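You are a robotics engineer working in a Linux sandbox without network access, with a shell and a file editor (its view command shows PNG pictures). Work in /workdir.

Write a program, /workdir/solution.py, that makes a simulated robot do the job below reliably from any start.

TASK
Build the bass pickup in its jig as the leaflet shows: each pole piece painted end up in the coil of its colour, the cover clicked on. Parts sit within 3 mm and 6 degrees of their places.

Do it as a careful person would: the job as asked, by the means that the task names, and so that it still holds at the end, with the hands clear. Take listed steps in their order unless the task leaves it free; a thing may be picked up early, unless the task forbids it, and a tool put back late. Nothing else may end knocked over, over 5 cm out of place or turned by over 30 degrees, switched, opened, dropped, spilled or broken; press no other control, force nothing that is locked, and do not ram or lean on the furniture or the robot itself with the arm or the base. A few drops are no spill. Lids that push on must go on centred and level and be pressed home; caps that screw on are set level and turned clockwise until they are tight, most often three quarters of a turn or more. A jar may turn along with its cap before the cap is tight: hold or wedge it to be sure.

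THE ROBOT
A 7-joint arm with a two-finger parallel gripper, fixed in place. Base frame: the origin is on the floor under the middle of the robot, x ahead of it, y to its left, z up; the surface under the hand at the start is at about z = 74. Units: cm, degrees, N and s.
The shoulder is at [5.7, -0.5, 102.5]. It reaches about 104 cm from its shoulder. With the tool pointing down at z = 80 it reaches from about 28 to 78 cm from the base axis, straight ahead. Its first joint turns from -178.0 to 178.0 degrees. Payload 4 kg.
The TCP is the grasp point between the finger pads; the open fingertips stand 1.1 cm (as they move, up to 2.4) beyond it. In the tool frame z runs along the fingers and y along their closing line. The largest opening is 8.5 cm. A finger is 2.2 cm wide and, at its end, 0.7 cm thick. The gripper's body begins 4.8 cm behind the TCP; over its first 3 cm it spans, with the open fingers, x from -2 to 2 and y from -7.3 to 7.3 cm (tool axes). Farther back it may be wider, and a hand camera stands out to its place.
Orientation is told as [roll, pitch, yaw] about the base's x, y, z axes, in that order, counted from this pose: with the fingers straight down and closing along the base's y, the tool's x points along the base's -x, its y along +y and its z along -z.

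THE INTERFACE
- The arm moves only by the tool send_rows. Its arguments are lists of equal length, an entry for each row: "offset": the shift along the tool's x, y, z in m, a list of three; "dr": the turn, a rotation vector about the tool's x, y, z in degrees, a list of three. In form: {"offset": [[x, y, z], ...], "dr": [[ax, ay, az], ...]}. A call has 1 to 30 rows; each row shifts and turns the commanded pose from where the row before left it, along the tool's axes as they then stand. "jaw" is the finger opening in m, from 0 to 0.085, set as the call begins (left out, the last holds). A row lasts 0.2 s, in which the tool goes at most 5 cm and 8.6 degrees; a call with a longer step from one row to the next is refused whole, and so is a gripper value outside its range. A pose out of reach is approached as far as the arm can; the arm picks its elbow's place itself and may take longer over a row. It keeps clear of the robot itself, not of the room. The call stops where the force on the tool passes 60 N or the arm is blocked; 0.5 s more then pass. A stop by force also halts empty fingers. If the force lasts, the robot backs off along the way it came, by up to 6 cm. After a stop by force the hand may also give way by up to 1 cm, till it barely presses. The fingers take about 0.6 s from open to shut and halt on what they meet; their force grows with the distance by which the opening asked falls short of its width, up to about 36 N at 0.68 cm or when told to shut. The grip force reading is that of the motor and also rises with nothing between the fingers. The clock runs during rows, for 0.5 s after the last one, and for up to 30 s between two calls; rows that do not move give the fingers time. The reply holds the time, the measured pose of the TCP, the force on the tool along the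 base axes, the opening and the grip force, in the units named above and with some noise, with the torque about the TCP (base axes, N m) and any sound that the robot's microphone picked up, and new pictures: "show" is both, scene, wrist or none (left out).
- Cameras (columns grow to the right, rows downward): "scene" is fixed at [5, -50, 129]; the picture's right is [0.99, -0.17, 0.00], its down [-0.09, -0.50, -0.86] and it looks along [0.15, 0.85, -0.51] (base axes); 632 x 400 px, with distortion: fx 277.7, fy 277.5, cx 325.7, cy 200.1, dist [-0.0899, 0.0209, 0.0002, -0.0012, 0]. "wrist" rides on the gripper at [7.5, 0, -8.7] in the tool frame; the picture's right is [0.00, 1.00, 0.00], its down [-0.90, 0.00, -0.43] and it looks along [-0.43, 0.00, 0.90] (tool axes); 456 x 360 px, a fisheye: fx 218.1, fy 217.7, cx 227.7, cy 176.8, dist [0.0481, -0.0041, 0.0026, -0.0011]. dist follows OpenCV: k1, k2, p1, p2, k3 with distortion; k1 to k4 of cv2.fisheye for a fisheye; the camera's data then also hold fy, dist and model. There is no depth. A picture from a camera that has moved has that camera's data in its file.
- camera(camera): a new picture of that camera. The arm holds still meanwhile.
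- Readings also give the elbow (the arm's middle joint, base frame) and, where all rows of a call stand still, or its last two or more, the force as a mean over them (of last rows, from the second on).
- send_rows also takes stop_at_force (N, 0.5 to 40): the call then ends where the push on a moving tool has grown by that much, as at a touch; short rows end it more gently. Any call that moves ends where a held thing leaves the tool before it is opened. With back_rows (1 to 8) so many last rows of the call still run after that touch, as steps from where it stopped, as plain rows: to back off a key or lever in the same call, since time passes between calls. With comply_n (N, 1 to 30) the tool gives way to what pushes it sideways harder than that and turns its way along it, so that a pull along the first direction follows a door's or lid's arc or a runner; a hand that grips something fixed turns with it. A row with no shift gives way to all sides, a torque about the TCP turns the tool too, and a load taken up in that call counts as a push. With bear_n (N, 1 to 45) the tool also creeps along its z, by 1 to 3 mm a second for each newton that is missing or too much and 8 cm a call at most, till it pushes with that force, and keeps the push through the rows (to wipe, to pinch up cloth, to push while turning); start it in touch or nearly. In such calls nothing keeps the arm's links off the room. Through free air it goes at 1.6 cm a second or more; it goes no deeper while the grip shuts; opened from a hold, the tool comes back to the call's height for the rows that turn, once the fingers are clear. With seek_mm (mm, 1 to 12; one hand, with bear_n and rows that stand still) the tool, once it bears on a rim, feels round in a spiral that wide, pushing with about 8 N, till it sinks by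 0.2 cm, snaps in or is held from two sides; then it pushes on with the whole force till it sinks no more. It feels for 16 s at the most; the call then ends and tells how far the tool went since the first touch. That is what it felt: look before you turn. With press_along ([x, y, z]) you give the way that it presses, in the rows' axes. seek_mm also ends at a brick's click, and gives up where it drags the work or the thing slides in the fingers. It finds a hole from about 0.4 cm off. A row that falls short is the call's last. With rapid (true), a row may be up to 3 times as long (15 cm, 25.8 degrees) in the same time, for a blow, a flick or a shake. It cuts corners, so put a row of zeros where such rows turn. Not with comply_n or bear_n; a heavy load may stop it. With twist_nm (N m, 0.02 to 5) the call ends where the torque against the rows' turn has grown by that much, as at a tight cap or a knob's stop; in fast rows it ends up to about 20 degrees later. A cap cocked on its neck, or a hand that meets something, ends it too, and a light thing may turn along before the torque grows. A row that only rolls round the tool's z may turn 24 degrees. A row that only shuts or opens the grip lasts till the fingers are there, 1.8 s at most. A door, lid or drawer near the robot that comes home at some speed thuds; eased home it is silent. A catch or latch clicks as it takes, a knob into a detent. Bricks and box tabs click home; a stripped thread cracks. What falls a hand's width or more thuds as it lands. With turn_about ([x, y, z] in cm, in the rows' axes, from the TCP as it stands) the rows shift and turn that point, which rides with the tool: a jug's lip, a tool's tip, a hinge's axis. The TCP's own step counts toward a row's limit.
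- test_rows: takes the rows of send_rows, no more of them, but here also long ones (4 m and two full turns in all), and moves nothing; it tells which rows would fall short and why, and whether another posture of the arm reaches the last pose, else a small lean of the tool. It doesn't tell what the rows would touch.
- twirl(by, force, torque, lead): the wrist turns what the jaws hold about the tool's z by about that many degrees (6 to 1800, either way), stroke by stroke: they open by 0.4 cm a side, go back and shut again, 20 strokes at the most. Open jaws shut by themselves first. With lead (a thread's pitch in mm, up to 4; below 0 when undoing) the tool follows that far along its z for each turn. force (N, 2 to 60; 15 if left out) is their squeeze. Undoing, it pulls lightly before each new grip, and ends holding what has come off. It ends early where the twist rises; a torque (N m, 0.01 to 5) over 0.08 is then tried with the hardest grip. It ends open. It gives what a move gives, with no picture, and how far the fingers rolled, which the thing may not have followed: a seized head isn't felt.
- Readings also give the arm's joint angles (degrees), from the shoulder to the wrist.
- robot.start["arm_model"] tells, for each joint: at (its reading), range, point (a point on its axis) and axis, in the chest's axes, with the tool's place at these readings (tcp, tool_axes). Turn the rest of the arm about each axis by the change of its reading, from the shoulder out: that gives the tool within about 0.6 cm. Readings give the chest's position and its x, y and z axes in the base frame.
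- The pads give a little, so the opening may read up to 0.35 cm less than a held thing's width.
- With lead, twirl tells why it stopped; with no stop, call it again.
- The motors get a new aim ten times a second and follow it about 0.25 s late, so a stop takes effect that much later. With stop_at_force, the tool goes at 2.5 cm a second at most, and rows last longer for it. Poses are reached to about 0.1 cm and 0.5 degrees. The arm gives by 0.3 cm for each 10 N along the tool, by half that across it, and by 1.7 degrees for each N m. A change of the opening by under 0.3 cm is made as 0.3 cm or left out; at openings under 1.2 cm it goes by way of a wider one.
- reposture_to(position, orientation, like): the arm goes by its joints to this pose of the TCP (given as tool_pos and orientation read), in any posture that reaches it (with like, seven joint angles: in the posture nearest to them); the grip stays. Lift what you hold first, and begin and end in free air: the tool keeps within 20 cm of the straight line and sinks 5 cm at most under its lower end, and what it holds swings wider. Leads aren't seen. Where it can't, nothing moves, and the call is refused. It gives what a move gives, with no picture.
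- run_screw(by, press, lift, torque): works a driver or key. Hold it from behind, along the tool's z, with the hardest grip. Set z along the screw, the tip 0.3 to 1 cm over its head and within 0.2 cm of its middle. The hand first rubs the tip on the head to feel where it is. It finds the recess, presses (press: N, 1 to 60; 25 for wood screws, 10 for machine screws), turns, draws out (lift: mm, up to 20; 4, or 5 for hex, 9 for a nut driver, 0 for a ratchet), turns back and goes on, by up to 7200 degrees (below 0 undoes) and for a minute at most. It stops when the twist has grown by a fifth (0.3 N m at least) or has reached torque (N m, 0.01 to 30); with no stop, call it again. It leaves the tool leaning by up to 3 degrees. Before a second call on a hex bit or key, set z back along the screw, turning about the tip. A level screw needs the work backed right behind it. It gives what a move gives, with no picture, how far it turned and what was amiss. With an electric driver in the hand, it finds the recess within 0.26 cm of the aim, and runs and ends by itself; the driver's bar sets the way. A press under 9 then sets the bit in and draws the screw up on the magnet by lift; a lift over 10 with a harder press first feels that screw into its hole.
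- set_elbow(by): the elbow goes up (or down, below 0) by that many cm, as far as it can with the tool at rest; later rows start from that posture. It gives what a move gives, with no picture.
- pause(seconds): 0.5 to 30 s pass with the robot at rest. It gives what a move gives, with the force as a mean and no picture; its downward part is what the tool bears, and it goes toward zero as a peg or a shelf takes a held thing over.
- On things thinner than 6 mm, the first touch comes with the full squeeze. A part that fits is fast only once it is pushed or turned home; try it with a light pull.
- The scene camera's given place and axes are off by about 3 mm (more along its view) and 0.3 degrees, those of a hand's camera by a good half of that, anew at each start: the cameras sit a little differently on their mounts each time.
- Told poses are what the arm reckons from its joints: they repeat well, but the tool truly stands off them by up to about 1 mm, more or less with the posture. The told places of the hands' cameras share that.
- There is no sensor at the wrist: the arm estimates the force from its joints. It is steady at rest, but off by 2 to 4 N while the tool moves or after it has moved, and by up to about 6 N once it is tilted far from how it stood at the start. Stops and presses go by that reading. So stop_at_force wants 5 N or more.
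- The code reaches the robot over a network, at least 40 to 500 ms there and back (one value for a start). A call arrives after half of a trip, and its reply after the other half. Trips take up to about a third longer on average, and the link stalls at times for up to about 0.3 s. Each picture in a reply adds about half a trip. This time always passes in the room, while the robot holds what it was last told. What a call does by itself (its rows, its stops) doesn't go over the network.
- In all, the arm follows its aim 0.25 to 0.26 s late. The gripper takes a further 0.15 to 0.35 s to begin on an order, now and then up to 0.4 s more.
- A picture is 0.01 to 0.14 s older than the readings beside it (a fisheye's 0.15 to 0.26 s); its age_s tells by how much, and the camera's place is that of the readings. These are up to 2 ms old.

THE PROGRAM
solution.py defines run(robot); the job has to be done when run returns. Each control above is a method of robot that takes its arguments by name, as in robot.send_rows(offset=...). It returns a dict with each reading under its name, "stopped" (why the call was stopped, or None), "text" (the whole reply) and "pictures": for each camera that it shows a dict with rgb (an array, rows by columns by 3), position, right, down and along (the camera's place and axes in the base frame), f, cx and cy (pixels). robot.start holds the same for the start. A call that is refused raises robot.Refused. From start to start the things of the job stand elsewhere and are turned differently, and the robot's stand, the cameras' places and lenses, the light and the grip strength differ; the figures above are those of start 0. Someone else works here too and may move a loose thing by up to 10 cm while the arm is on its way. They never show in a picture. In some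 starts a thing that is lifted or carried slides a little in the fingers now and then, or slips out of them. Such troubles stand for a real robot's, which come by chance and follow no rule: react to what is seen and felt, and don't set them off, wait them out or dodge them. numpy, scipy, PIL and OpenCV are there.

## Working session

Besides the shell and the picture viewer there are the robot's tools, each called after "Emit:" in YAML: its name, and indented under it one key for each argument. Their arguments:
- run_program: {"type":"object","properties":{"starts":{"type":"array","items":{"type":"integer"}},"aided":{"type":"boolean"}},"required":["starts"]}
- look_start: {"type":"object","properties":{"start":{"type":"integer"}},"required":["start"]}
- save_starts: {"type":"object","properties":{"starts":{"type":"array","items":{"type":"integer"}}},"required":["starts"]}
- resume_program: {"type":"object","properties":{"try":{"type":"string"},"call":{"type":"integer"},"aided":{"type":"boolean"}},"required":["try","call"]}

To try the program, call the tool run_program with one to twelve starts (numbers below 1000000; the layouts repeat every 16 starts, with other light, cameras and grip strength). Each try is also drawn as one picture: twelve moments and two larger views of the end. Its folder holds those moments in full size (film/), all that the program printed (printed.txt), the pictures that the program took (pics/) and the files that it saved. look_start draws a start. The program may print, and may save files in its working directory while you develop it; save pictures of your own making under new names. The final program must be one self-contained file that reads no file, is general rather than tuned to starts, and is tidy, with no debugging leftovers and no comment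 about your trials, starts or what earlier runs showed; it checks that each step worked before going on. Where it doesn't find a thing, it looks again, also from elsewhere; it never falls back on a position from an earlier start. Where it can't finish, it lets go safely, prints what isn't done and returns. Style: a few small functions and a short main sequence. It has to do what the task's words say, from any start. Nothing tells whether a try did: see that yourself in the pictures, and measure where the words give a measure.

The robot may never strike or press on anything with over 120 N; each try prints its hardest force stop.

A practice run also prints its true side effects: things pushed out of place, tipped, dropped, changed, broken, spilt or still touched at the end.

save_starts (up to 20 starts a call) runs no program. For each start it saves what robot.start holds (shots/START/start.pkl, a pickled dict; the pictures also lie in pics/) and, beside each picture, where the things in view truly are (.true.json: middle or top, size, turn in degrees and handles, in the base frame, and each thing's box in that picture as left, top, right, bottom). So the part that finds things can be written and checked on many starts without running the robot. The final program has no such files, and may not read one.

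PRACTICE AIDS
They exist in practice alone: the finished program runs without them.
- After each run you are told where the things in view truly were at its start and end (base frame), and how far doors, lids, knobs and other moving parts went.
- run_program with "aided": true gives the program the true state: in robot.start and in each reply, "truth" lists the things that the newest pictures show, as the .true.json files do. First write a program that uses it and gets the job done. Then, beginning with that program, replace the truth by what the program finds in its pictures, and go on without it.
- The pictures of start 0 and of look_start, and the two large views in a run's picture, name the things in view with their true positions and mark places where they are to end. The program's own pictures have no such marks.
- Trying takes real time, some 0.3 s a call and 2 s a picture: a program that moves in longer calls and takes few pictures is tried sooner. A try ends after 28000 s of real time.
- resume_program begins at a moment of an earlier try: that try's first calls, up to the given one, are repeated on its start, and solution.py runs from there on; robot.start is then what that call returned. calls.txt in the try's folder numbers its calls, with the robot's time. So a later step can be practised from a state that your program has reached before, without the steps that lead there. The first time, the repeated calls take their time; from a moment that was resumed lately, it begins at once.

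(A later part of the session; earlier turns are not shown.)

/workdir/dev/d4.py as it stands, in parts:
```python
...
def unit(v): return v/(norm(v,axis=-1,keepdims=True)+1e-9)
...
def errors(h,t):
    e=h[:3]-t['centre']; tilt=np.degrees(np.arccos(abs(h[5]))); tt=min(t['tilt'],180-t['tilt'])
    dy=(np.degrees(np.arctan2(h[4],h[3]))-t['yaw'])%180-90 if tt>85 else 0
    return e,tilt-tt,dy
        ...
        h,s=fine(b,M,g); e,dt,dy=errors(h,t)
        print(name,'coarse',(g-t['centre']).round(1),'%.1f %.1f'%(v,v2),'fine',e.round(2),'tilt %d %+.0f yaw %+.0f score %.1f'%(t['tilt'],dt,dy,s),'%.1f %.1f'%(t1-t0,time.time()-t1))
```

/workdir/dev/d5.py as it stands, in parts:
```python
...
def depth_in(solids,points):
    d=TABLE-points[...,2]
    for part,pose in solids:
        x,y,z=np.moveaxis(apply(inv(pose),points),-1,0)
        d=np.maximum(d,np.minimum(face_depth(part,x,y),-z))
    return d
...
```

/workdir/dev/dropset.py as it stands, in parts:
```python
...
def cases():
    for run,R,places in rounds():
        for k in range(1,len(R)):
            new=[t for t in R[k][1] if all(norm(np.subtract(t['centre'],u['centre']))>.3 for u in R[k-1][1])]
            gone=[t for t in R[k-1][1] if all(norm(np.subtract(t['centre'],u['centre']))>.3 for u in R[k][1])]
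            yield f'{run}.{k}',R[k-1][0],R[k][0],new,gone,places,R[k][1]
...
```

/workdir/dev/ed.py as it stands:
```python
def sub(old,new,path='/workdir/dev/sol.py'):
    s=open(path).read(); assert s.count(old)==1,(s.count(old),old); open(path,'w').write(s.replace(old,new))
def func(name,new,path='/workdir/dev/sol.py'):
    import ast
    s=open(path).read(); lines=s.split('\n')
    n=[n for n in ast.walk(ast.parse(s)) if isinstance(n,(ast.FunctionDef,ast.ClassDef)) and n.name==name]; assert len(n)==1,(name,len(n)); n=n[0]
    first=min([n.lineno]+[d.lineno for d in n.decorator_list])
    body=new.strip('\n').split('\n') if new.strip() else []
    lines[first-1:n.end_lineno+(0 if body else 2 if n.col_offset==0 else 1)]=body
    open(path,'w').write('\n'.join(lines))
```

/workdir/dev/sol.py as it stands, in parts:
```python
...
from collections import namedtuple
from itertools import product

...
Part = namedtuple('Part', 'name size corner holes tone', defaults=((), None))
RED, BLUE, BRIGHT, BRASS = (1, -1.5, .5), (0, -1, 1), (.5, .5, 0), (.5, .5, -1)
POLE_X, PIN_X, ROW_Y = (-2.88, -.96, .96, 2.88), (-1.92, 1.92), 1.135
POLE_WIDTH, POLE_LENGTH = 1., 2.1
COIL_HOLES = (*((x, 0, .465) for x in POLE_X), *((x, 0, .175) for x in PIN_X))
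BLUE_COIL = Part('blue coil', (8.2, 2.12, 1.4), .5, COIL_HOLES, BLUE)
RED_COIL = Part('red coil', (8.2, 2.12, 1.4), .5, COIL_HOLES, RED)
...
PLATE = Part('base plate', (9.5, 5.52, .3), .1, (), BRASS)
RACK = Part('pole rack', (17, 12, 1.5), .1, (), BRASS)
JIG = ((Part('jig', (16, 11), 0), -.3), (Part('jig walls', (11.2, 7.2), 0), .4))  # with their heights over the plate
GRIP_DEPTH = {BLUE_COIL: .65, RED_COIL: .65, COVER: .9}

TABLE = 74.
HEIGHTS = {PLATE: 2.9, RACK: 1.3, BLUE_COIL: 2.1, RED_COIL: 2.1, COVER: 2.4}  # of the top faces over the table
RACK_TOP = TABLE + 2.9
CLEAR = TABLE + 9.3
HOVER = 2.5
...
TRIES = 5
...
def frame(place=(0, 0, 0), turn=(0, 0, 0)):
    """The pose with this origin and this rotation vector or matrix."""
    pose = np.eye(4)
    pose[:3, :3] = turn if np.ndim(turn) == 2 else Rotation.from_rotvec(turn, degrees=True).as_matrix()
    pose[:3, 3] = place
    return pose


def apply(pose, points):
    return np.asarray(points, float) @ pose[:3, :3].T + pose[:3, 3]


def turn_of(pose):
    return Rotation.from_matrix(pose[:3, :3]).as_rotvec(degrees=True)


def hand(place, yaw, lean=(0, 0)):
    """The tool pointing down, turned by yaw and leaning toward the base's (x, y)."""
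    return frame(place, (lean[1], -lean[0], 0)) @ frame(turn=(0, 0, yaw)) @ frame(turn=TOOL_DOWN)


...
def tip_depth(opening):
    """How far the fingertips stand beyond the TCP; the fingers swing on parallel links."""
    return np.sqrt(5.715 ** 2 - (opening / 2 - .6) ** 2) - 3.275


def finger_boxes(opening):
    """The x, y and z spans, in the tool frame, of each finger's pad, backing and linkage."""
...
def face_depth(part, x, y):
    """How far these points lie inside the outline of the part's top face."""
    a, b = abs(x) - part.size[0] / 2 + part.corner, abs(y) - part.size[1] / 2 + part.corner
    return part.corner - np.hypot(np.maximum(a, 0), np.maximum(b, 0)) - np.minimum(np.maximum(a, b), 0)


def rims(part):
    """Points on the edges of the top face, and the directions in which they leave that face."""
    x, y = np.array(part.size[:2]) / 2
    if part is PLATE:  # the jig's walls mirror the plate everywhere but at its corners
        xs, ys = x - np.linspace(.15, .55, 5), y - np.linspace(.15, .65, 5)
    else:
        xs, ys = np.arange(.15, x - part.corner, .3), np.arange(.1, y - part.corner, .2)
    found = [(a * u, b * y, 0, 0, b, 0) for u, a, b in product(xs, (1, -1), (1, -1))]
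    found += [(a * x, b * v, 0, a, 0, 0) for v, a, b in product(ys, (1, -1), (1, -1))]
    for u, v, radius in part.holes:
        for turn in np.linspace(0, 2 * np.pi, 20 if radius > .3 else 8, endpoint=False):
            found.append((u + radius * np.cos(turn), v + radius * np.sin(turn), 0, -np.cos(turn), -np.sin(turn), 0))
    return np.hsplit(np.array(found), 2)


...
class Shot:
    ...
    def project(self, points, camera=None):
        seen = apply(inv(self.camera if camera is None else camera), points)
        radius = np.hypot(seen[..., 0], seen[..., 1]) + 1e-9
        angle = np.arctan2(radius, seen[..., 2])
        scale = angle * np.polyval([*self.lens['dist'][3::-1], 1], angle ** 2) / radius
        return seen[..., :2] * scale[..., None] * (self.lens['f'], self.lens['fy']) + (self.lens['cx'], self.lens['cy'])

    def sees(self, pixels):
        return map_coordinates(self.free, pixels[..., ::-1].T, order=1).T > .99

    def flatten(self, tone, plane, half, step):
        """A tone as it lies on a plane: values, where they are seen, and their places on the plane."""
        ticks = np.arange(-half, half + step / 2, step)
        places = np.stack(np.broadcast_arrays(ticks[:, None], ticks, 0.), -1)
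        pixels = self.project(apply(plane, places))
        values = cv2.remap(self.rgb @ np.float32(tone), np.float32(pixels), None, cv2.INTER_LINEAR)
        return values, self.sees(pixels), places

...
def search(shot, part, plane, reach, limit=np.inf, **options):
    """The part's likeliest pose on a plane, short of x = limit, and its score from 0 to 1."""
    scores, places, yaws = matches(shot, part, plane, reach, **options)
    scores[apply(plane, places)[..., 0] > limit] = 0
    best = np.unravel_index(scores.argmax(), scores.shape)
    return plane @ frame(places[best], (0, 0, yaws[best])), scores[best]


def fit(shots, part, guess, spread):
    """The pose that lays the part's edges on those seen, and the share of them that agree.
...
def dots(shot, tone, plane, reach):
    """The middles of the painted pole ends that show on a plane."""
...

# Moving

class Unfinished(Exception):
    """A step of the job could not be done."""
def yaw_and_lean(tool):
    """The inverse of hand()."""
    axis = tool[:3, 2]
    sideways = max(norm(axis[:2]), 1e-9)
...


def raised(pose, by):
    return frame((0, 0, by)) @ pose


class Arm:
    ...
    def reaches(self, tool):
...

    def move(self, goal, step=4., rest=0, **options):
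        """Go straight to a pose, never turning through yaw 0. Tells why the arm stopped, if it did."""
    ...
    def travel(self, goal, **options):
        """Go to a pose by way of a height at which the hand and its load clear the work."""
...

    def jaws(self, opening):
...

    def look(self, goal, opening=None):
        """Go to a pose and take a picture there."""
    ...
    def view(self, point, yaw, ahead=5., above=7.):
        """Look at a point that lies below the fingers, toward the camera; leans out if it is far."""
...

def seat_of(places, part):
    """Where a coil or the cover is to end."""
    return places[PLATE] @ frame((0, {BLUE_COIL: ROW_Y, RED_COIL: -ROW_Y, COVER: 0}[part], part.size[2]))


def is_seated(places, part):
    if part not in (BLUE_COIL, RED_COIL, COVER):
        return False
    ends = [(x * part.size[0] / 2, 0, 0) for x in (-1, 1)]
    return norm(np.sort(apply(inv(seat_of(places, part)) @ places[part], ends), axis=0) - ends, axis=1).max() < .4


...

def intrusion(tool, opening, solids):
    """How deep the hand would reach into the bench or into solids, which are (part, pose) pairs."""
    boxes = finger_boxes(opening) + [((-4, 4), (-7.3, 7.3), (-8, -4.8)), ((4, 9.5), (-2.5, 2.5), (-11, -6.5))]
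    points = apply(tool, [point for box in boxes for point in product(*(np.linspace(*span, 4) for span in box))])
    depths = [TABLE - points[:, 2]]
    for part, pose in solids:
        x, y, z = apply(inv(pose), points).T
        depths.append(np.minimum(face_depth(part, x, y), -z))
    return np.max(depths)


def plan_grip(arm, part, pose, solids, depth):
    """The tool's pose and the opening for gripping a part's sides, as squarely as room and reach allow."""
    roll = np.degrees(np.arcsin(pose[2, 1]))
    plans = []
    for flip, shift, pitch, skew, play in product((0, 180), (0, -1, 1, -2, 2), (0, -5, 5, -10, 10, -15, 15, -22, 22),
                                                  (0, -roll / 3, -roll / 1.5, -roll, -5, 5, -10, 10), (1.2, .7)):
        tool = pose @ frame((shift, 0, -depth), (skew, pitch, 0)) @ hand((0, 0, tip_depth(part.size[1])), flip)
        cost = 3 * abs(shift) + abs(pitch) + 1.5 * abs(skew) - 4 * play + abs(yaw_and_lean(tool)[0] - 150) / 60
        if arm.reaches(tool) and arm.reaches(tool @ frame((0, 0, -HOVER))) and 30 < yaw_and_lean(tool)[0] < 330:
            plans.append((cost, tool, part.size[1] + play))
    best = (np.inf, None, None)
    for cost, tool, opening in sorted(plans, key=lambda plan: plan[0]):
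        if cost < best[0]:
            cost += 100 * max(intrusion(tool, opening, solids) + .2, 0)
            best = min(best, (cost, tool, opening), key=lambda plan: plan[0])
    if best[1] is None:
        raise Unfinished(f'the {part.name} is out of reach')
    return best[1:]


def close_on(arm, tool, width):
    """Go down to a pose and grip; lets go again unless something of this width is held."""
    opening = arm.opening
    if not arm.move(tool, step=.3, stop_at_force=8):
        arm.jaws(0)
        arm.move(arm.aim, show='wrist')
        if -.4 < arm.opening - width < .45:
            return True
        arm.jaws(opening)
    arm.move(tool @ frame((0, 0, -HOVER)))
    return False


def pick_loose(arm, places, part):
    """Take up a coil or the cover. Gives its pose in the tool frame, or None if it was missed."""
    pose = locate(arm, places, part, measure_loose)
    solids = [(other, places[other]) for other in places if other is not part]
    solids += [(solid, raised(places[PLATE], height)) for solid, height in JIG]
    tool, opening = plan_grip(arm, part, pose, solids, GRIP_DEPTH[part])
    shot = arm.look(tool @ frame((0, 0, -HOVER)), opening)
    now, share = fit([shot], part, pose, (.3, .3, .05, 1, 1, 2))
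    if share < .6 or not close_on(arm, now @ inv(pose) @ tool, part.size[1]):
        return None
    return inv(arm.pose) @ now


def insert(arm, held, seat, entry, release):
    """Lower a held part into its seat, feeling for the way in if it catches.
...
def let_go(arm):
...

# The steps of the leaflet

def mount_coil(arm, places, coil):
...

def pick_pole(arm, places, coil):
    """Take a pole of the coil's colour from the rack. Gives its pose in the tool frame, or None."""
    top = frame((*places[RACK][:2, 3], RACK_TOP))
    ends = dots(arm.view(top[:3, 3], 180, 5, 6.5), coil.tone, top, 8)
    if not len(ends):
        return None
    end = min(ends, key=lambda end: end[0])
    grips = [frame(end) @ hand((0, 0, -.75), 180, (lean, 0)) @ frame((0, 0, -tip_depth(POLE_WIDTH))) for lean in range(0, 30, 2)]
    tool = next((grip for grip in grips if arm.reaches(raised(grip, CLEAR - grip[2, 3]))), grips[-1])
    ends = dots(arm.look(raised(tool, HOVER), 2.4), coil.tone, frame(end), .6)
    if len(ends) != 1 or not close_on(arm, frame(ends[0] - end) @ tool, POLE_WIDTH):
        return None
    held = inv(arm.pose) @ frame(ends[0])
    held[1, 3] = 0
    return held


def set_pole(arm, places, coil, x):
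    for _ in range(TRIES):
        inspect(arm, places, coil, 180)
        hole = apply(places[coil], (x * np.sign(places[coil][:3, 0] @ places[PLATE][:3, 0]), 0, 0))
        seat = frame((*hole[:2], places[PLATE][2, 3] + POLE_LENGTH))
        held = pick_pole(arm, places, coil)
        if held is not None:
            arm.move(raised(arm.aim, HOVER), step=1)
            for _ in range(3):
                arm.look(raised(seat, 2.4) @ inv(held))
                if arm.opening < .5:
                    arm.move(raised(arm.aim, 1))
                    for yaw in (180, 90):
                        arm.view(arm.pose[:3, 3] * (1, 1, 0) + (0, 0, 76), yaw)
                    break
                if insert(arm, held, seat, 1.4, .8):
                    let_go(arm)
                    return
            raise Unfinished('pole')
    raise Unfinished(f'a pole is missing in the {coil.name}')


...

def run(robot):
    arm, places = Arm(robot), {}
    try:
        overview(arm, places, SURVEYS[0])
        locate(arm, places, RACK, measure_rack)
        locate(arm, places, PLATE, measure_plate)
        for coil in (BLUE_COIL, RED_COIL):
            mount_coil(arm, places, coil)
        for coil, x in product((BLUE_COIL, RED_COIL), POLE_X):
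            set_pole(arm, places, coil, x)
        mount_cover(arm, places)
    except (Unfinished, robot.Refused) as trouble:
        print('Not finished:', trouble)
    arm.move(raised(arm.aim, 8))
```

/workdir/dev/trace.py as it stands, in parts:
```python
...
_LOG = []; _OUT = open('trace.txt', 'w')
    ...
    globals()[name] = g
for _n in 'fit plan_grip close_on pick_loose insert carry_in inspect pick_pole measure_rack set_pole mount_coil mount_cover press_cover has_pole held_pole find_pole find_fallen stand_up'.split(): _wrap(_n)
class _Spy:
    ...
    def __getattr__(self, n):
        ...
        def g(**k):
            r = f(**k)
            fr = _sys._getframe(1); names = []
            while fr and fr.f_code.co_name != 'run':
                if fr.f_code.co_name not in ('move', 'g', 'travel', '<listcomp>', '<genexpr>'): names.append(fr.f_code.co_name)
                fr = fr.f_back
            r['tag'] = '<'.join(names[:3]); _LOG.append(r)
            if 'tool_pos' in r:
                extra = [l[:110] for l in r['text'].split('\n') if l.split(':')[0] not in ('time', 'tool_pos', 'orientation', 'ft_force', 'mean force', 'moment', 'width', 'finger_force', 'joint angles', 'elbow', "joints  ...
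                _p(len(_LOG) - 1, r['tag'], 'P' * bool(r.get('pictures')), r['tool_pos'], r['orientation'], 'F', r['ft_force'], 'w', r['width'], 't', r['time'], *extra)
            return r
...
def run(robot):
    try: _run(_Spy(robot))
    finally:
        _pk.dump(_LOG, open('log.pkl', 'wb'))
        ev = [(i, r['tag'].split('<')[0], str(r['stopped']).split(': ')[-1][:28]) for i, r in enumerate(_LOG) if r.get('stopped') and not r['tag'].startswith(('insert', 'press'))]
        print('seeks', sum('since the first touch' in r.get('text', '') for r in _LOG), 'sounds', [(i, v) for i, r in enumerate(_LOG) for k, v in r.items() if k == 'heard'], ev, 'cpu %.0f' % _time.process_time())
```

View /tmp/m1.png

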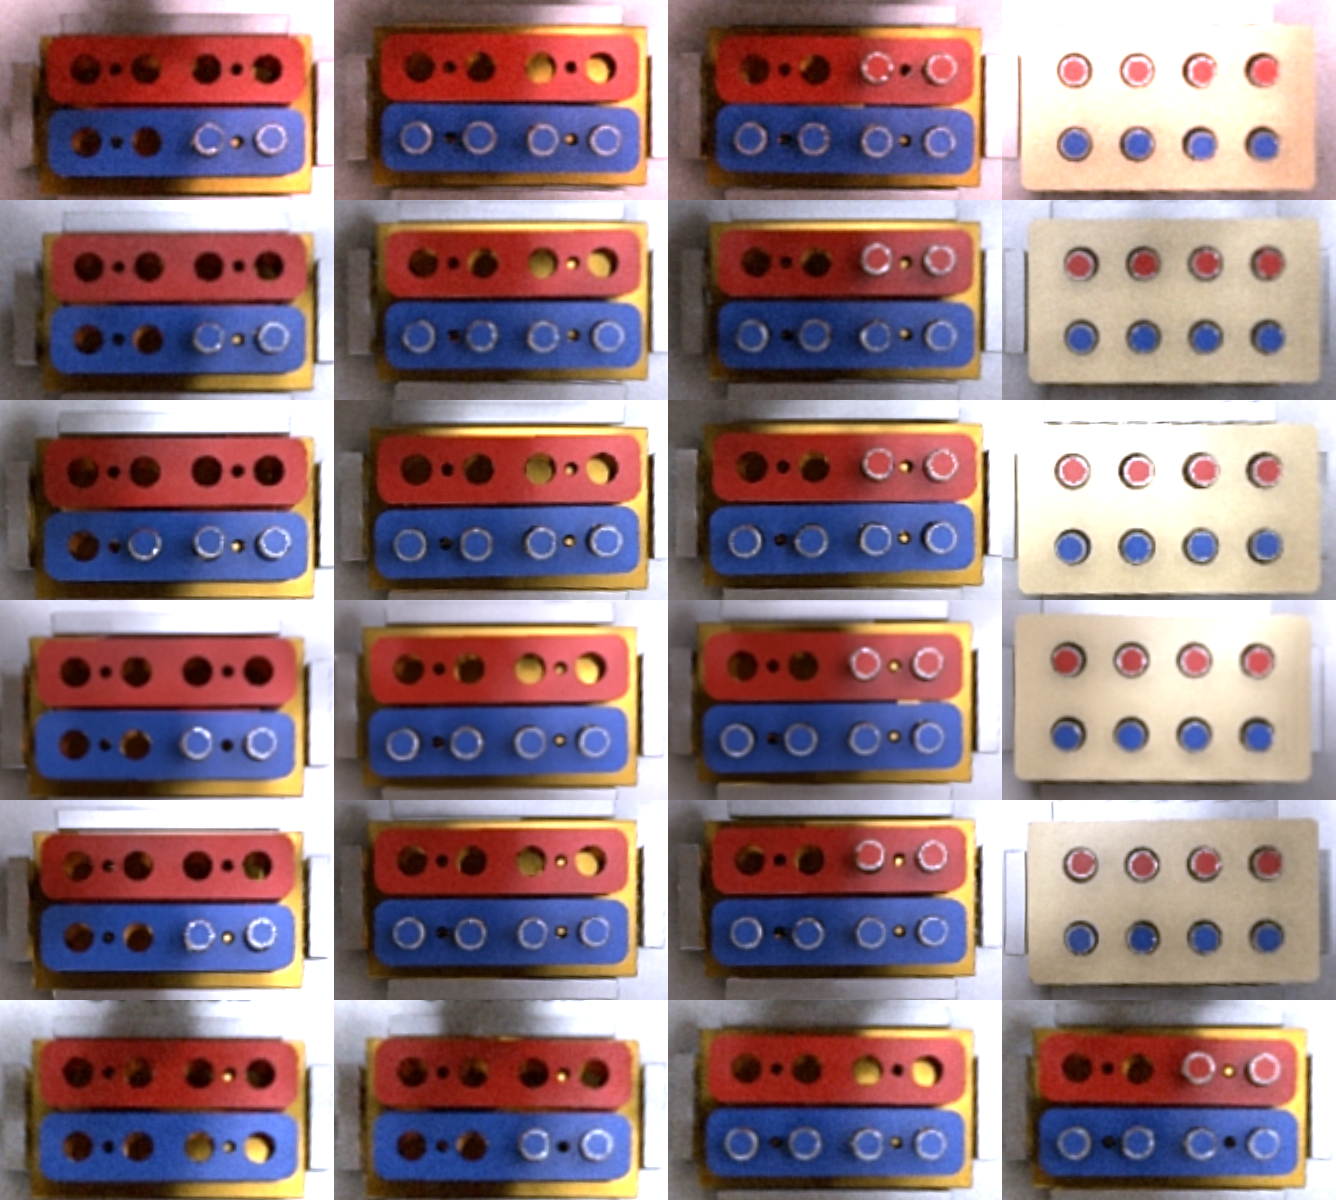

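```bash
cd /workdir/dev; cp sol.py sol_v1.py; cat > e1.py <<'EOF'
from ed import *
sub("from itertools import product","from itertools import chain, product")
sub("POLE_WIDTH, POLE_LENGTH = 1., 2.1\n","POLE_WIDTH, POLE_LENGTH = .96, 2.1\nPOLE = Part('pole', (POLE_WIDTH, POLE_WIDTH, POLE_LENGTH), POLE_WIDTH / 2)\n")
sub("""JIG = ((Part('jig', (16, 11), 0), -.3), (Part('jig walls', (11.2, 7.2), 0), .4))  # with their heights over the plate
""","""# The jig's block and its four low walls: sizes, and places in the plate's frame.
JIG = (((16, 11), (0, 0, -.3)), *(((6.7, .8), (0, y, .4)) for y in (-3.2, 3.2)), *(((.8, 3), (x, 0, .4)) for x in (-5.2, 5.2)))
RACK_HOLES = tuple(product((-6, -2, 2, 6), (-3, 3)))
""")
sub('''def turn_of(pose):''','''def unit(vectors):
    return vectors / (norm(vectors, axis=-1, keepdims=True) + 1e-9)


def turn_of(pose):''')
sub('''def rims(part):''','''def depth_in(solids, points):
    """How deep points lie in the bench or in solids, which are (part, pose) pairs."""
    depths = TABLE - points[..., 2]
    for part, pose in solids:
        x, y, z = np.moveaxis(apply(inv(pose), points), -1, 0)
        depths = np.maximum(depths, np.minimum(face_depth(part, x, y), -z))
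    return depths


def pole_span(cosine):
    """How wide a pole is in a direction that has this cosine with its axis."""
    return POLE_LENGTH * abs(cosine) + POLE_WIDTH * np.sqrt(max(1 - cosine ** 2, 0))


def pole_axes(axes, sight):
    """For each pole, three directions: across it, away from the eye, and along it away from the eye."""
    across = unit(np.cross(axes, sight))
    return np.stack([across, np.cross(across, axes), axes * np.where((axes * sight).sum(1) < 0, -1, 1)[:, None]], 1)


def pole_skin(turns, lengths):
    """Points on a pole's side, in the directions of pole_axes."""
    turns, lengths = np.broadcast_arrays(np.radians(turns), lengths)
    return np.stack([POLE_WIDTH * np.cos(turns), POLE_WIDTH * np.sin(turns), POLE_LENGTH * lengths], -1).reshape(-1, 3) / 2


def rims(part):''')
sub('''    def flatten(self, tone, plane, half, step):''','''    def colours(self, points):
        return cv2.remap(self.rgb, np.float32(self.project(points)), None, cv2.INTER_LINEAR)

    def flatten(self, tone, plane, half, step):''')
sub('''# Moving
''','''def shows_pole(shot, coil, top):
    """Whether a pole's end shows here: the coil's colour inside a ring of bare metal."""
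    colours, _, places = shot.flatten(np.eye(3), frame(top), .9, .05)
    radius = norm(places[4:-4, 4:-4], axis=-1)

    def mean(values, inner, outer):
        ring = np.float32((radius >= inner) & (radius < outer))
        return cv2.matchTemplate(values, ring / ring.sum(), cv2.TM_CCORR)

    grey, paint = colours.min(-1), colours @ np.float32(coil.tone)
    metal = mean(grey, .38, .5) / np.maximum(mean(grey, 0, .28), mean(grey, .6, .7))
    return metal.max() > 1.2 and mean(paint, 0, .28).flat[metal.argmax()] > .4 * np.median(paint)


def difference(before, after, plane, half, step):
    """Where on a plane two pictures from one spot differ (up to 1), agree (below 0) or do not show it (0)."""
    (old, seen, _), (new, also, _) = (shot.flatten(np.eye(3), plane, half, step) for shot in (before, after))
    seen &= also
    old, new = (np.sqrt(a / np.median(a[seen]) + .02) for a in (old, new))
    new -= (cv2.medianBlur(np.uint8(np.clip(128 + 400 * (new - old), 0, 255)), int(2.5 / step) * 2 + 1) - np.float32(128)) / 400
    near = cv2.getStructuringElement(cv2.MORPH_CROSS, (3, 3))
    miss = np.maximum(new - cv2.dilate(old, near), cv2.erode(old, near) - new).max(-1)
    return np.float32(np.clip((miss - .02) / .06, 0, 1) - .2) * seen


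def pole_likeness(shot, middles, axes):
    """How much the picture looks like poles with these middles and axes: lengthwise stripes in an outline."""
    sight = unit(middles - shot.camera[:3, 3])
    basis = pole_axes(axes, sight)
    arc, lengths = np.array([20, 45, 75, 105, 135, 160]), np.linspace(-.85, .85, 7)
    outline, ahead = (middles[:, None] + np.r_[pole_skin([[0], [180]], lengths + k / 99), pole_skin([k - arc, k + arc], [[1], [-1]])] @ basis
                      for k in (0, 1))
    normals = unit(np.cross(sight[:, None], ahead - outline))
    inner, outer = (np.sqrt(shot.colours(outline + step * normals) + .02) for step in (-.07, .07))
    skin = np.sqrt(shot.colours(middles[:, None] + pole_skin(np.linspace(-140, -40, 7)[:, None], lengths) @ basis) + .02)
    skin = skin.reshape(-1, 7, 7, 3)
    edges, stripes, blots = (np.tanh(norm(steps, axis=-1) / .1).reshape(len(axes), -1).mean(1)
                             for steps in (outer - inner, np.diff(skin.mean(2), axis=1), np.diff(skin, axis=2) / 2))
    return edges + stripes / 2 - blots


def fit_pole(shots, guess, solids):
    """The middle and the axis of the pole that best fits the pictures and rests on something, and its score."""
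    random = np.random.default_rng(0)
    tries = np.c_[guess + .45 * random.normal(size=(4000, 3)), random.normal(size=(4000, 3)) * np.tile([(1, 1, 1), (1, 1, 0)], (2000, 1))]
    for spread in .25 * .75 ** np.arange(10):
        middles, axes = tries[:, :3], unit(tries[:, 3:])
        skin = middles[:, None] + pole_skin(np.arange(0, 360, 45)[:, None], np.linspace(-1, 1, 4)) @ pole_axes(axes, (0, .001, 1))
        scores = np.mean([pole_likeness(shot, middles, axes) for shot in shots], 0)
        scores -= .3 * np.minimum(abs(depth_in(solids, skin).max(1)), 1)
        best = np.c_[middles, axes][np.argsort(-scores)[:60]]
        tries = np.r_[best, np.repeat(best, 10, 0) + spread * random.normal(size=(600, 6))]
    return best[0, :3], best[0, 3:], scores.max()


# Moving
''')
func('intrusion','''
def intrusion(tool, opening, solids):
    """How deep the hand would reach into the bench or into solids."""
    boxes = finger_boxes(opening) + [((-4, 4), (-7.3, 7.3), (-8, -4.8)), ((4, 9.5), (-2.5, 2.5), (-11, -6.5))]
    points = [point for box in boxes for point in product(*(np.linspace(*span, 4) for span in box))]
    return depth_in(solids, apply(tool, points)).max()


def best_grip(arm, part, grips, solids):
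    """Of grips given as (cost, tool pose, opening), the pose and opening of the best that has room and reach."""
    best = (np.inf, None, None)
    for cost, tool, opening in sorted(grips, key=lambda grip: grip[0]):
        if cost < best[0] and 30 < yaw_and_lean(tool)[0] < 330 and arm.reaches(raised(tool, CLEAR - tool[2, 3])):
            cost += 100 * max(intrusion(tool, opening, solids) + .2, 0)
            best = min(best, (cost, tool, opening), key=lambda grip: grip[0])
    if best[1] is None:
        raise Unfinished(f'the {part.name} is out of reach')
    return best[1:]
''')
func('plan_grip','''
def side_grips(part, pose):
    """Ways to grip a coil or the cover by its long sides; the squarer, the less they cost."""
    roll = np.degrees(np.arcsin(pose[2, 1]))
    for flip, shift, pitch, skew, play in product((0, 180), (0, -1, 1, -2, 2), (0, -5, 5, -10, 10, -15, 15, -22, 22),
                                                  (0, -roll / 3, -roll / 1.5, -roll, -5, 5, -10, 10), (1.2, .7)):
        tool = pose @ frame((shift, 0, -GRIP_DEPTH[part]), (skew, pitch, 0)) @ hand((0, 0, tip_depth(part.size[1])), flip)
        cost = 3 * abs(shift) + abs(pitch) + 1.5 * abs(skew) - 4 * play + abs(yaw_and_lean(tool)[0] - 150) / 60
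        yield cost, tool, part.size[1] + play


def pole_grips(middle, axis):
    """Ways to grip a stray pole from above; the squarer and the fuller, the less they cost."""
    heading = np.degrees(np.arctan2(axis[1], axis[0]))
    leans = [(0, 0), *(lean for tilt in (-20, -10, 10, 20) for lean in ((tilt, 0), (0, tilt)))]
    for yaw, lean in product(np.arange(0, 360, 22.5), leans):
        over = hand(middle, heading + yaw, lean)
        x, y, z = axis @ over[:3, :3]
        line = np.linspace(-.5, .5, 21) * POLE_LENGTH
        for shift, depth, play in product((0, -.5, .5, -1, 1), (.6, .75, .9), (1.1, .6)):
            tip = depth - pole_span(z) / 2
            touch = np.count_nonzero((abs(line * x - shift) < 1.1) & (line * z < tip - .1)) / 10
            cost = 40 * abs(y) * np.sqrt(abs(1 - y * y)) + 3 * abs(y) + norm(lean) / 4 + 2 * abs(shift) - 4 * play
            if touch > .3:
                yield (cost - 12 * min(touch, 1.2) - 15 * depth, over @ frame((shift, 0, tip - tip_depth(pole_span(y)))),
                       pole_span(y) + play)
''')
func('close_on','''
def close_on(arm, tool, least, most):
    """Go down to a pose and grip; lets go again unless the width of what is held lies in this range."""
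    start, opening = arm.aim, arm.opening
    if not arm.move(tool, step=.3, stop_at_force=8) or norm((arm.pose - tool)[:3, 3]) < .25:
        arm.jaws(0)
        if least < arm.opening < most:
            return True
        arm.jaws(opening)
    arm.move(start)
    return False
''')
sub('''    solids = [(other, places[other]) for other in places if other is not part]
    solids += [(solid, raised(places[PLATE], height)) for solid, height in JIG]
    tool, opening = plan_grip(arm, part, pose, solids, GRIP_DEPTH[part])
''','''    tool, opening = best_grip(arm, part, side_grips(part, pose), solids_in(places, part))
''')
sub("not close_on(arm, now @ inv(pose) @ tool, part.size[1]):","not close_on(arm, now @ inv(pose) @ tool, part.size[1] - .4, part.size[1] + .45):")
sub('''def is_seated(places, part):''','''def solids_in(places, but=None):
    """What stands on the bench, as (part, pose) pairs."""
    jig = [(Part('jig', size, 0), places[PLATE] @ frame(place)) for size, place in JIG]
    return jig + [(part, pose) for part, pose in places.items() if part is not but]


def is_seated(places, part):''')
sub('''# The steps of the leaflet
''','''def set_down(arm, tool):
    """Put what is held down on the bench, with the tool at this pose."""
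    if not (arm.move(raised(arm.aim, HOVER), step=1) or arm.travel(raised(tool, .7), rest=1)):
        arm.move(tool, step=.1, stop_at_force=5)
    let_go(arm)


# Poles that go astray

def watch(arm, places):
    """Pictures of the bench round the jig and the rack, always from the same spots."""
    spots = ((-1, 0), (-1, 11), (-1, 22), (-12, 22), (-12, 11), (-12, 0))
    return [arm.look(hand((*places[PLATE][:2, 3] + spot, TABLE + 14), 180, (20, 0)), 8.5) for spot in spots]


def changed_spots(arm, places, before, tops):
    """The places where something small has appeared since the pictures before, poles with these tops aside."""
    after = watch(arm, places)
    for shot, top, down in product(after, tops, (0, .4, .8, 1.2)):
        if down < 1 or top[2] < RACK_TOP + .5:
            cv2.circle(shot.free, np.int32(shot.project(top - (0, 0, down)).round()).tolist(), 6, 0, -1)
    middle, half, step = places[PLATE][:2, 3] + (0, 8), 24, .15
    heights = TABLE + np.array([.5, 1.2, 2, 2.6, 3.2, 4, 4.8, 5.4])
    votes = [sum(difference(old, new, frame((*middle, z)), half, step) for old, new in zip(before, after)) for z in heights]
    votes = np.array([cv2.GaussianBlur(a, (0, 0), .4 / step) - np.maximum(cv2.GaussianBlur(a, (0, 0), 2 / step), 0) for a in votes])
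    for _ in range(4):
        level, row, column = np.unravel_index(votes.argmax(), votes.shape)
        if votes.max() > .7:
            yield np.r_[middle - half + step * np.array([row, column]), heights[level]]
        votes[:, max(row - 14, 0):row + 15, max(column - 14, 0):column + 15] = 0


def measure_pole(arm, places, coil, guess):
    """The middle of a pole near this place and its axis toward the painted end, or None."""
    solids = solids_in(places)
    shots = [arm.view(guess, yaw, ahead) for yaw, ahead in ((90, -2), (180, 4), (180, 12), (270, -2))]
    sights = [guess + (0, 0, .5) + np.linspace(.05, .4, 12)[:, None] * (shot.camera[:3, 3] - guess) for shot in shots]
    shots = [shot for shot, sight in zip(shots, sights) if depth_in(solids, sight).max() < 0] or shots
    middle, axis, score = fit_pole(shots, guess, solids)

    def paint(way):
        end = middle + way * POLE_LENGTH / 2
        return sum(shot.colours(end[None, None])[0, 0] @ coil.tone - .05 for shot in shots if unit(shot.camera[:3, 3] - end) @ way > .3)

    return (middle, max(axis, -axis, key=paint)) if score > .4 else None


def spare_spot(places):
    return np.r_[places[PLATE][:2, 3] + (-14, 10.5), TABLE]


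def move_pole(arm, places, middle, axis, tops):
    """Bring a stray pole to the spare spot; if it is there, turn it a quarter turn toward upright."""
    there = norm((middle - spare_spot(places))[:2]) < 3
    level = frame(middle, (0, 0, np.degrees(np.arctan2(-axis[0], axis[1]))))
    if there and abs(axis[1]) > .8:
        level[2, 3] = TABLE + POLE_WIDTH / 2
        tool, opening, turn = level @ hand((0, .5, -.33), 90, (0, -55)) @ frame((1.1, 0, -tip_depth(POLE_WIDTH))), 2.2, 90
    elif there and axis[2] < -.8:
        level = frame(middle)
        tool, opening, turn = level @ hand((0, 0, .3 + tip_depth(POLE_WIDTH)), 90), 2.2, -55
    else:
        solids = solids_in(places) + [(POLE, frame(top)) for top in tops if norm((top - middle)[:2]) > .9]
        (tool, opening), turn = best_grip(arm, POLE, pole_grips(middle, axis), solids), 0
    carry = min((frame(spare_spot(places), (0, 0, yaw)) @ frame(turn=(turn, 0, 0)) @ inv(level) for yaw in (0, 180)),
                key=lambda carry: norm(yaw_and_lean(carry @ tool)[0] - yaw_and_lean(tool)[0] * bool(turn) - 180 * (not turn)))
    goal = raised(carry @ tool, pole_span(carry[2, :3] @ axis) / 2 + .05)
    arm.travel(raised(tool, HOVER), jaw=opening / 100, rest=1)
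    if close_on(arm, tool, .6, opening):
        set_down(arm, raised(goal, max(intrusion(goal, opening, []) + .1, 0)))


def stand_up(arm, places, coil, before, tops):
    """Find a stray pole and stand it on the spare spot, painted end up. Gives its top, or None."""
    hints = []
    for _ in range(TRIES):
        found = (measure_pole(arm, places, coil, guess) for guess in chain(hints, changed_spots(arm, places, before, tops)))
        middle, axis = next(filter(None, found), (None, None))
        if middle is None:
            break
        if norm((middle - spare_spot(places))[:2]) < 3 and axis[2] > .9:
            return np.r_[middle[:2], TABLE + POLE_LENGTH]
        move_pole(arm, places, middle, axis, tops)
        hints = [spare_spot(places) + (0, 0, .7)]
    return None


# The steps of the leaflet
''')
func('pick_pole','''
def next_in_rack(arm, places, coil):
    """The top of the nearest pole of the coil's colour in the rack, or None."""
    plane = frame((*places[RACK][:2, 3], RACK_TOP))
    return min(dots(arm.view(plane[:3, 3], 180, 5, 6.5), coil.tone, plane, 8), key=lambda top: top[0], default=None)


def pick_pole(arm, coil, top):
    """Take up an upright pole. Gives the pose of its top in the tool frame, or None if it was missed."""
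    grips = [frame(top) @ hand((0, 0, -.75), 180, (lean, 0)) @ frame((0, 0, -tip_depth(POLE_WIDTH))) for lean in range(0, 30, 2)]
    tool = next((grip for grip in grips if arm.reaches(raised(grip, CLEAR - grip[2, 3]))), grips[-1])
    tops = dots(arm.look(raised(tool, HOVER), 2.4), coil.tone, frame(top), .6)
    if len(tops) != 1 or not close_on(arm, frame(tops[0] - top) @ tool, .6, 1.4):
        return None
    held = inv(arm.pose) @ frame(tops[0])
    held[1, 3] = 0
    return held
''')
func('set_pole','''
def set_pole(arm, places, held, top):
    """Bring a held pole to its hole; if it will not go in, stand it on the spare spot."""
    arm.move(raised(arm.aim, HOVER), step=1)
    for _ in range(2):
        if arm.opening < .5 or arm.travel(raised(frame(top), 2.4) @ inv(held), rest=1) or insert(arm, held, frame(top), 1.4, .8):
            return let_go(arm)
    return set_down(arm, frame(spare_spot(places) + (0, 0, POLE_LENGTH)) @ inv(held))


def pole_tops(places, coil):
    """Where the tops of a coil's poles are to end, from the rack's side on."""
    holes = apply(places[coil], [(x, 0, 0) for x in POLE_X])
    return [np.r_[hole[:2], places[PLATE][2, 3] + POLE_LENGTH] for hole in sorted(holes, key=lambda hole: -hole[1])]


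def fill_coil(arm, places, coil, before, tops):
    """Set poles till each hole of the coil shows one. tops are the places of the other poles; gives those of the new ones."""
    count = None
    for _ in range(len(POLE_X) + TRIES):
        shot = arm.view(seat_of(places, coil)[:3, 3], 180, 5.5, 5.5)
        places[coil] = fit([shot], coil, places[coil], (.1, .1, .01, 0, 0, 1))[0]
        full, empty = [], []
        for top in pole_tops(places, coil):
            (full if shows_pole(shot, coil, top) else empty).append(top)
        if not empty:
            return full
        top = stand_up(arm, places, coil, before, tops + full) if len(empty) == count else None
        top = next_in_rack(arm, places, coil) if top is None else top
        held = None if top is None else pick_pole(arm, coil, top)
        if held is not None:
            set_pole(arm, places, held, empty[0])
        count = len(empty)
    raise Unfinished(f'a pole is missing in the {coil.name}')
''')
sub('''        for coil, x in product((BLUE_COIL, RED_COIL), POLE_X):
            set_pole(arm, places, coil, x)
''','''        before = watch(arm, places)
        tops = [np.r_[apply(places[RACK], (*hole, 0))[:2], RACK_TOP] for hole in RACK_HOLES]
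        for coil in (BLUE_COIL, RED_COIL):
            tops += fill_coil(arm, places, coil, before, tops)
''')
EOF
python3 e1.py && python3 -c "import sol"; grep -n "def measure_rack" -A32 sol.py | head -5
```

```text
463:def measure_rack(arm, part, guess):
464-    """The rack's pose; its poles' painted ends, seen from all round, also calibrate the camera."""
465-    guess = search(arm.view(guess[:3, 3], 180, 5, 8), part, frame(guess[:3, 3]), 6)[0]
466-    top = frame((*guess[:2, 3], RACK_TOP))
467-    shots = [arm.view(top[:3, 3], *view) for view in ((90, 1.5, 6.5), (180, 1.5, 6.5), (180, 7, 6.5), (270, 1.5, 6.5))]
```

```bash
cd /workdir/dev; cat > e2.py <<'EOF'
from ed import *
func('measure_rack','''
def measure_rack(arm, part, guess):
    """The rack's pose; its poles' painted ends, seen from all round, also calibrate the camera."""
    guess = search(arm.view(guess[:3, 3], 180, 5, 8), part, frame(guess[:3, 3]), 6)[0]
    plane = frame((*guess[:2, 3], RACK_TOP))
    shots = [arm.view(plane[:3, 3], *view) for view in ((90, 1.5, 6.5), (180, 1.5, 6.5), (180, 7, 6.5), (270, 1.5, 6.5))]
    seen = [(shot, dot, k) for shot in shots for tone in (RED, BLUE) for dot in dots(shot, tone, plane, 9)
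            for k, top in enumerate(rack_tops(guess)) if norm(dot - top) < 1.2]

    def poses(change):
        return frame(change[:3] * .2, change[3:6] * .2), guess @ frame((*change[6:8], 0), (0, 0, 3 * change[8]))

    def misses(change):
        mount, rack = poses(change)
        tops = rack_tops(rack) + np.pad(.1 * change[9:].reshape(-1, 2), ((0, 0), (0, 1)))
        return np.r_[change, 4 * np.ravel([shot.project(tops[k], shot.told @ mount) - shot.project(dot) for shot, dot, k in seen])]

    best = least_squares(misses, np.zeros(9 + 2 * len(RACK_HOLES)), loss='soft_l1')
    if len(seen) < 16 or best.fun.std() > 4:
        return None
    arm.mount, rack = poses(best.x)
    return rack
''')
sub('''def seat_of(places, part):''','''def rack_tops(rack):
    return apply(rack, [(x, y, RACK_TOP - rack[2, 3]) for x, y in RACK_HOLES])


def seat_of(places, part):''')
sub("        tops = [np.r_[apply(places[RACK], (*hole, 0))[:2], RACK_TOP] for hole in RACK_HOLES]\n","        tops = list(rack_tops(places[RACK]))\n")
sub("RACK: 1.3,","RACK: 1.5,")
sub('''    return jig + [(part, pose)''','''    leaflet = (Part('leaflet', (60, 120), 0), frame((*places[PLATE][:2, 3] + (15, 0), TABLE), (0, -54, 0)))
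    return jig + [leaflet] + [(part, pose)''')
T='/workdir/dev/trace.py'
sub("'fit plan_grip close_on pick_loose insert carry_in inspect pick_pole measure_rack set_pole mount_coil mount_cover press_cover has_pole held_pole find_pole find_fallen stand_up'","'fit best_grip close_on pick_loose insert carry_in inspect pick_pole measure_rack fit_pole measure_pole stand_up shows_pole search'",T)
sub('''            r = f(**k)
            fr = _sys._getframe(1); names = []
''','''            fr = _sys._getframe(1); names = []
''',T)
sub('''            r['tag'] = ''','''            w = _LOG[-1].get('width', 9); kind = 'pole' if .7 < w < 1.2 else 'coil' if 1.8 < w < 2.3 else 'cover' if 4.7 < w < 5.3 else None
            far = n == 'send_rows' and norm(np.sum(k['offset'], 0)) > .07 and _LOG[-1].get('finger_force', 0) > 10 and {'set_pole', 'carry_in'} & set(names)
            if far and _CAP.get(kind, 0) > 0 and _RNG.random() < _INJECT.get(kind, 0):
                _CAP[kind] -= 1
                moving = int((norm(k['offset'], axis=1) > 1e-6).sum()); cut = _RNG.uniform(0, .85) * moving; i = int(cut); fr = cut - i
                O, D = np.array(k['offset']), np.array(k['dr'])
                f(offset=np.r_[O[:i], O[i:i + 1] * fr].tolist(), dr=np.r_[D[:i], D[i:i + 1] * fr].tolist())
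                f(offset=np.r_[O[i:i + 1] * (1 - fr), O[i + 1:]].tolist(), dr=np.r_[D[i:i + 1] * (1 - fr), D[i + 1:]].tolist(), jaw=min(w / 100 + .02, .085))
                r = f(offset=[[0, 0, 0]] * 4, dr=[[0, 0, 0]] * 4, jaw=0, **({'show': k['show']} if 'show' in k else {}))
                r['stopped'] = 'injected drop'
            else:
                r = f(**k)
            r['tag'] = ''',T)
sub('''def run(robot):
    try:''','''def run(robot):
    global _RNG
    _RNG = np.random.default_rng(int(robot.start['pictures']['wrist']['rgb'].sum()))
    try:''',T)
sub("if r.get('stopped') and not r['tag'].startswith(('insert', 'press'))]","if r.get('stopped') and not (r['tag'].startswith(('insert', 'press')) and 'left' not in r['stopped'])]",T)
EOF
python3 e2.py; cat > ../mk <<'EOF'
#!/bin/bash
cd /workdir; (cat dev/sol.py dev/trace.py; echo "_INJECT = dict($1); _CAP = dict(${2:-pole=4, coil=3, cover=2})") > solution.py; python3 -m py_compile solution.py; rm -rf __pycache__
EOF
cat > t4.py <<'EOF'
from d4 import *
import sol,time
class A: pass
for name,a,b,new,gone,places,T in cases():
    if name=='47.3': continue
    t=[t for t in new if t['centre'][2]!=77.9][-1]
    places[RACK][2,3]=75.5
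    for c in (BLUE_COIL,RED_COIL): places[c]=seat_of(places,c)
    tops=[np.array((*g['centre'][:2],76.9)) for g in gone]+[np.array((*g['centre'][:2],79.)) for g in new if g is not t]
    import copy; bb=copy.deepcopy(b)
    sol.watch=lambda *_:bb
    t0=time.time(); G=list(changed_spots(None,places,a,tops)); t1=time.time()
    g=G[0] if G and norm(G[0]-t['centre'])<2 else np.array(t['centre'])
    S=solids_in(places)
    sh=[s for s in b if s.sees(s.project(g[None]))[0] and depth_in(S,g+(0,0,.5)+np.linspace(.05,.3,12)[:,None]*(s.camera[:3,3]-g)).max()<0]
    m,ax,s=fit_pole(sh,g,S); e,dt,dy=errors(np.r_[m,ax],t)
    print(name,[(g-t['centre']).round(1).tolist() for g in G],'fine',e.round(2),'tilt %d %+.0f yaw %+.0f score %.2f'%(t['tilt'],dt,dy,s),'%.1f %.1f'%(t1-t0,time.time()-t1))
EOF
python3 t4.py
```

```text
38.1 [[0.5, -0.4, -1.1], [-1.5, 17.7, -3.1], [-1.5, 13.7, -3.1], [-1.5, 21.6, -3.1]] fine [ 0.05 -0.05  0.06] tilt 9 +5 yaw +0 score 0.82 2.3 0.9
38.2 [[0.1, -0.1, -0.5], [0.1, 8.1, -1.9]] fine [ 0.1  -0.    0.04] tilt 90 -1 yaw +0 score 0.78 2.0 0.8
38.3 [[0.4, -0.2, -0.5], [3.5, 19.0, -4.1]] fine [-0.96 -1.04  0.19] tilt 0 +35 yaw +0 score 0.73 2.2 0.8
38.4 [[-0.1, -0.1, 0.0], [1.7, 8.0, 0.7]] fine [ 0.07  0.03 -0.12] tilt 90 -0 yaw -0 score 0.72 2.0 0.9
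41.1 [[-0.1, 0.1, 0.0], [-3.7, 12.1, 0.7], [-3.7, 8.1, 0.7], [2.3, 4.0, 0.7]] fine [-0.13 -0.07  0.02] tilt 90 -1 yaw -0 score 0.85 2.4 0.9
41.2 [[-0.2, -0.4, -0.5], [0.4, 19.1, -1.9]] fine [-0.08 -0.04  0.06] tilt 90 -2 yaw +1 score 0.73 2.1 0.8
41.3 [[0.2, -0.2, -0.4], [-1.3, 9.8, -3.2]] fine [-0.09  0.    0.1 ] tilt 32 -5 yaw +0 score 0.86 2.6 1.2
41.4 [[0.2, -0.2, -0.5], [-0.4, 5.9, -1.3]] fine [ 0.02 -0.02  0.1 ] tilt 0 +5 yaw +0 score 0.87 2.2 0.9
41.5 [[-0.5, 0.2, 0.0], [-2.3, 10.7, 0.7]] fine [ 0.7   1.29 -0.03] tilt 90 -0 yaw -49 score 0.86 2.0 0.9
41.6 [[-0.0, -0.1, 0.1], [3.9, 18.7, -4.1]] fine [-0.08 -0.1   0.09] tilt 0 +3 yaw +0 score 0.76 2.1 0.8
42.1 [[0.0, 0.0, 0.0], [-2.1, 10.2, 0.7], [-2.4, 13.8, 0.7], [3.8, 6.0, 0.7]] fine [ 0.1  -0.01 -0.13] tilt 90 -0 yaw -1 score 0.75 2.2 0.6
42.2 [[-0.6, -0.3, 0.0], [-0.4, 14.4, 0.7]] fine [ 0.11  0.18 -0.07] tilt 90 -3 yaw -1 score 0.77 2.0 0.8
42.3 [[0.1, -0.1, -0.5], [-6.8, 7.3, -1.9]] fine [ 0.12  0.01 -0.04] tilt 90 -2 yaw -1 score 0.74 2.0 0.6
42.4 [[0.2, 0.4, -1.2], [-1.3, 21.0, -2.6], [0.2, -1.8, -0.6]] fine [ 0.03  0.04 -0.17] tilt 90 -3 yaw -0 score 0.94 2.0 0.8
42.5 [[0.2, -0.1, 0.1], [3.8, 16.2, -4.1], [2.9, -2.2, -4.1]] fine [ 0.11 -0.05  0.07] tilt 0 +3 yaw +0 score 0.79 2.0 0.7
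42.6 [[0.2, 0.0, -1.3], [1.4, 5.4, -1.3]] fine [0.04 0.04 0.07] tilt 0 +3 yaw +0 score 0.84 2.1 0.9
45.1 [[-0.5, -0.3, 0.0], [-8.0, 8.2, 0.7], [-8.0, 12.1, 0.7], [-2.2, 4.0, 0.7]] fine [ 0.11 -0.01 -0.07] tilt 90 -1 yaw +4 score 0.65 2.0 0.7
45.2 [[-1.7, 26.9, -1.9], [-0.5, 0.3, -0.5]] fine [0.69 1.27 0.06] tilt 89 -66 yaw -42 score 0.91 2.0 0.5
45.3 [[0.4, -0.3, -1.0], [-1.0, 7.5, -2.4]] fine [ 0.02  0.02 -0.  ] tilt 0 +1 yaw +0 score 0.76 2.0 0.8
45.4 [[0.2, -0.1, -0.5], [-0.3, 6.8, -1.3]] fine [0.05 0.02 0.06] tilt 0 +3 yaw +0 score 0.82 2.0 0.8
45.5 [[0.2, -0.1, 0.0], [1.9, 8.3, 0.7]] fine [ 0.05  0.05 -0.02] tilt 90 -0 yaw +1 score 0.80 1.9 0.8
45.6 [[-0.1, 0.3, 0.0], [4.1, 9.1, 0.7]] fine [ 0.02  0.04 -0.08] tilt 90 -0 yaw -1 score 0.76 1.9 0.8
47.1 [[0.2, -0.2, -1.3], [1.2, 8.8, -1.3], [-4.8, 0.7, -1.3], [-4.9, 4.8, -1.3]] fine [-0.06 -0.02  0.02] tilt 0 +1 yaw +0 score 0.73 1.9 0.8
47.2 [[0.1, -0.1, 0.4], [-1.4, 18.9, -2.4]] fine [0.03 0.01 0.06] tilt 0 +4 yaw +0 score 0.75 1.9 0.8
47.4 [[-0.2, 0.2, -0.8], [2.1, 5.6, -0.8], [-0.0, -2.1, 0.6]] fine [-0.13 -0.01 -0.1 ] tilt 90 -3 yaw -1 score 0.84 1.9 0.8
```

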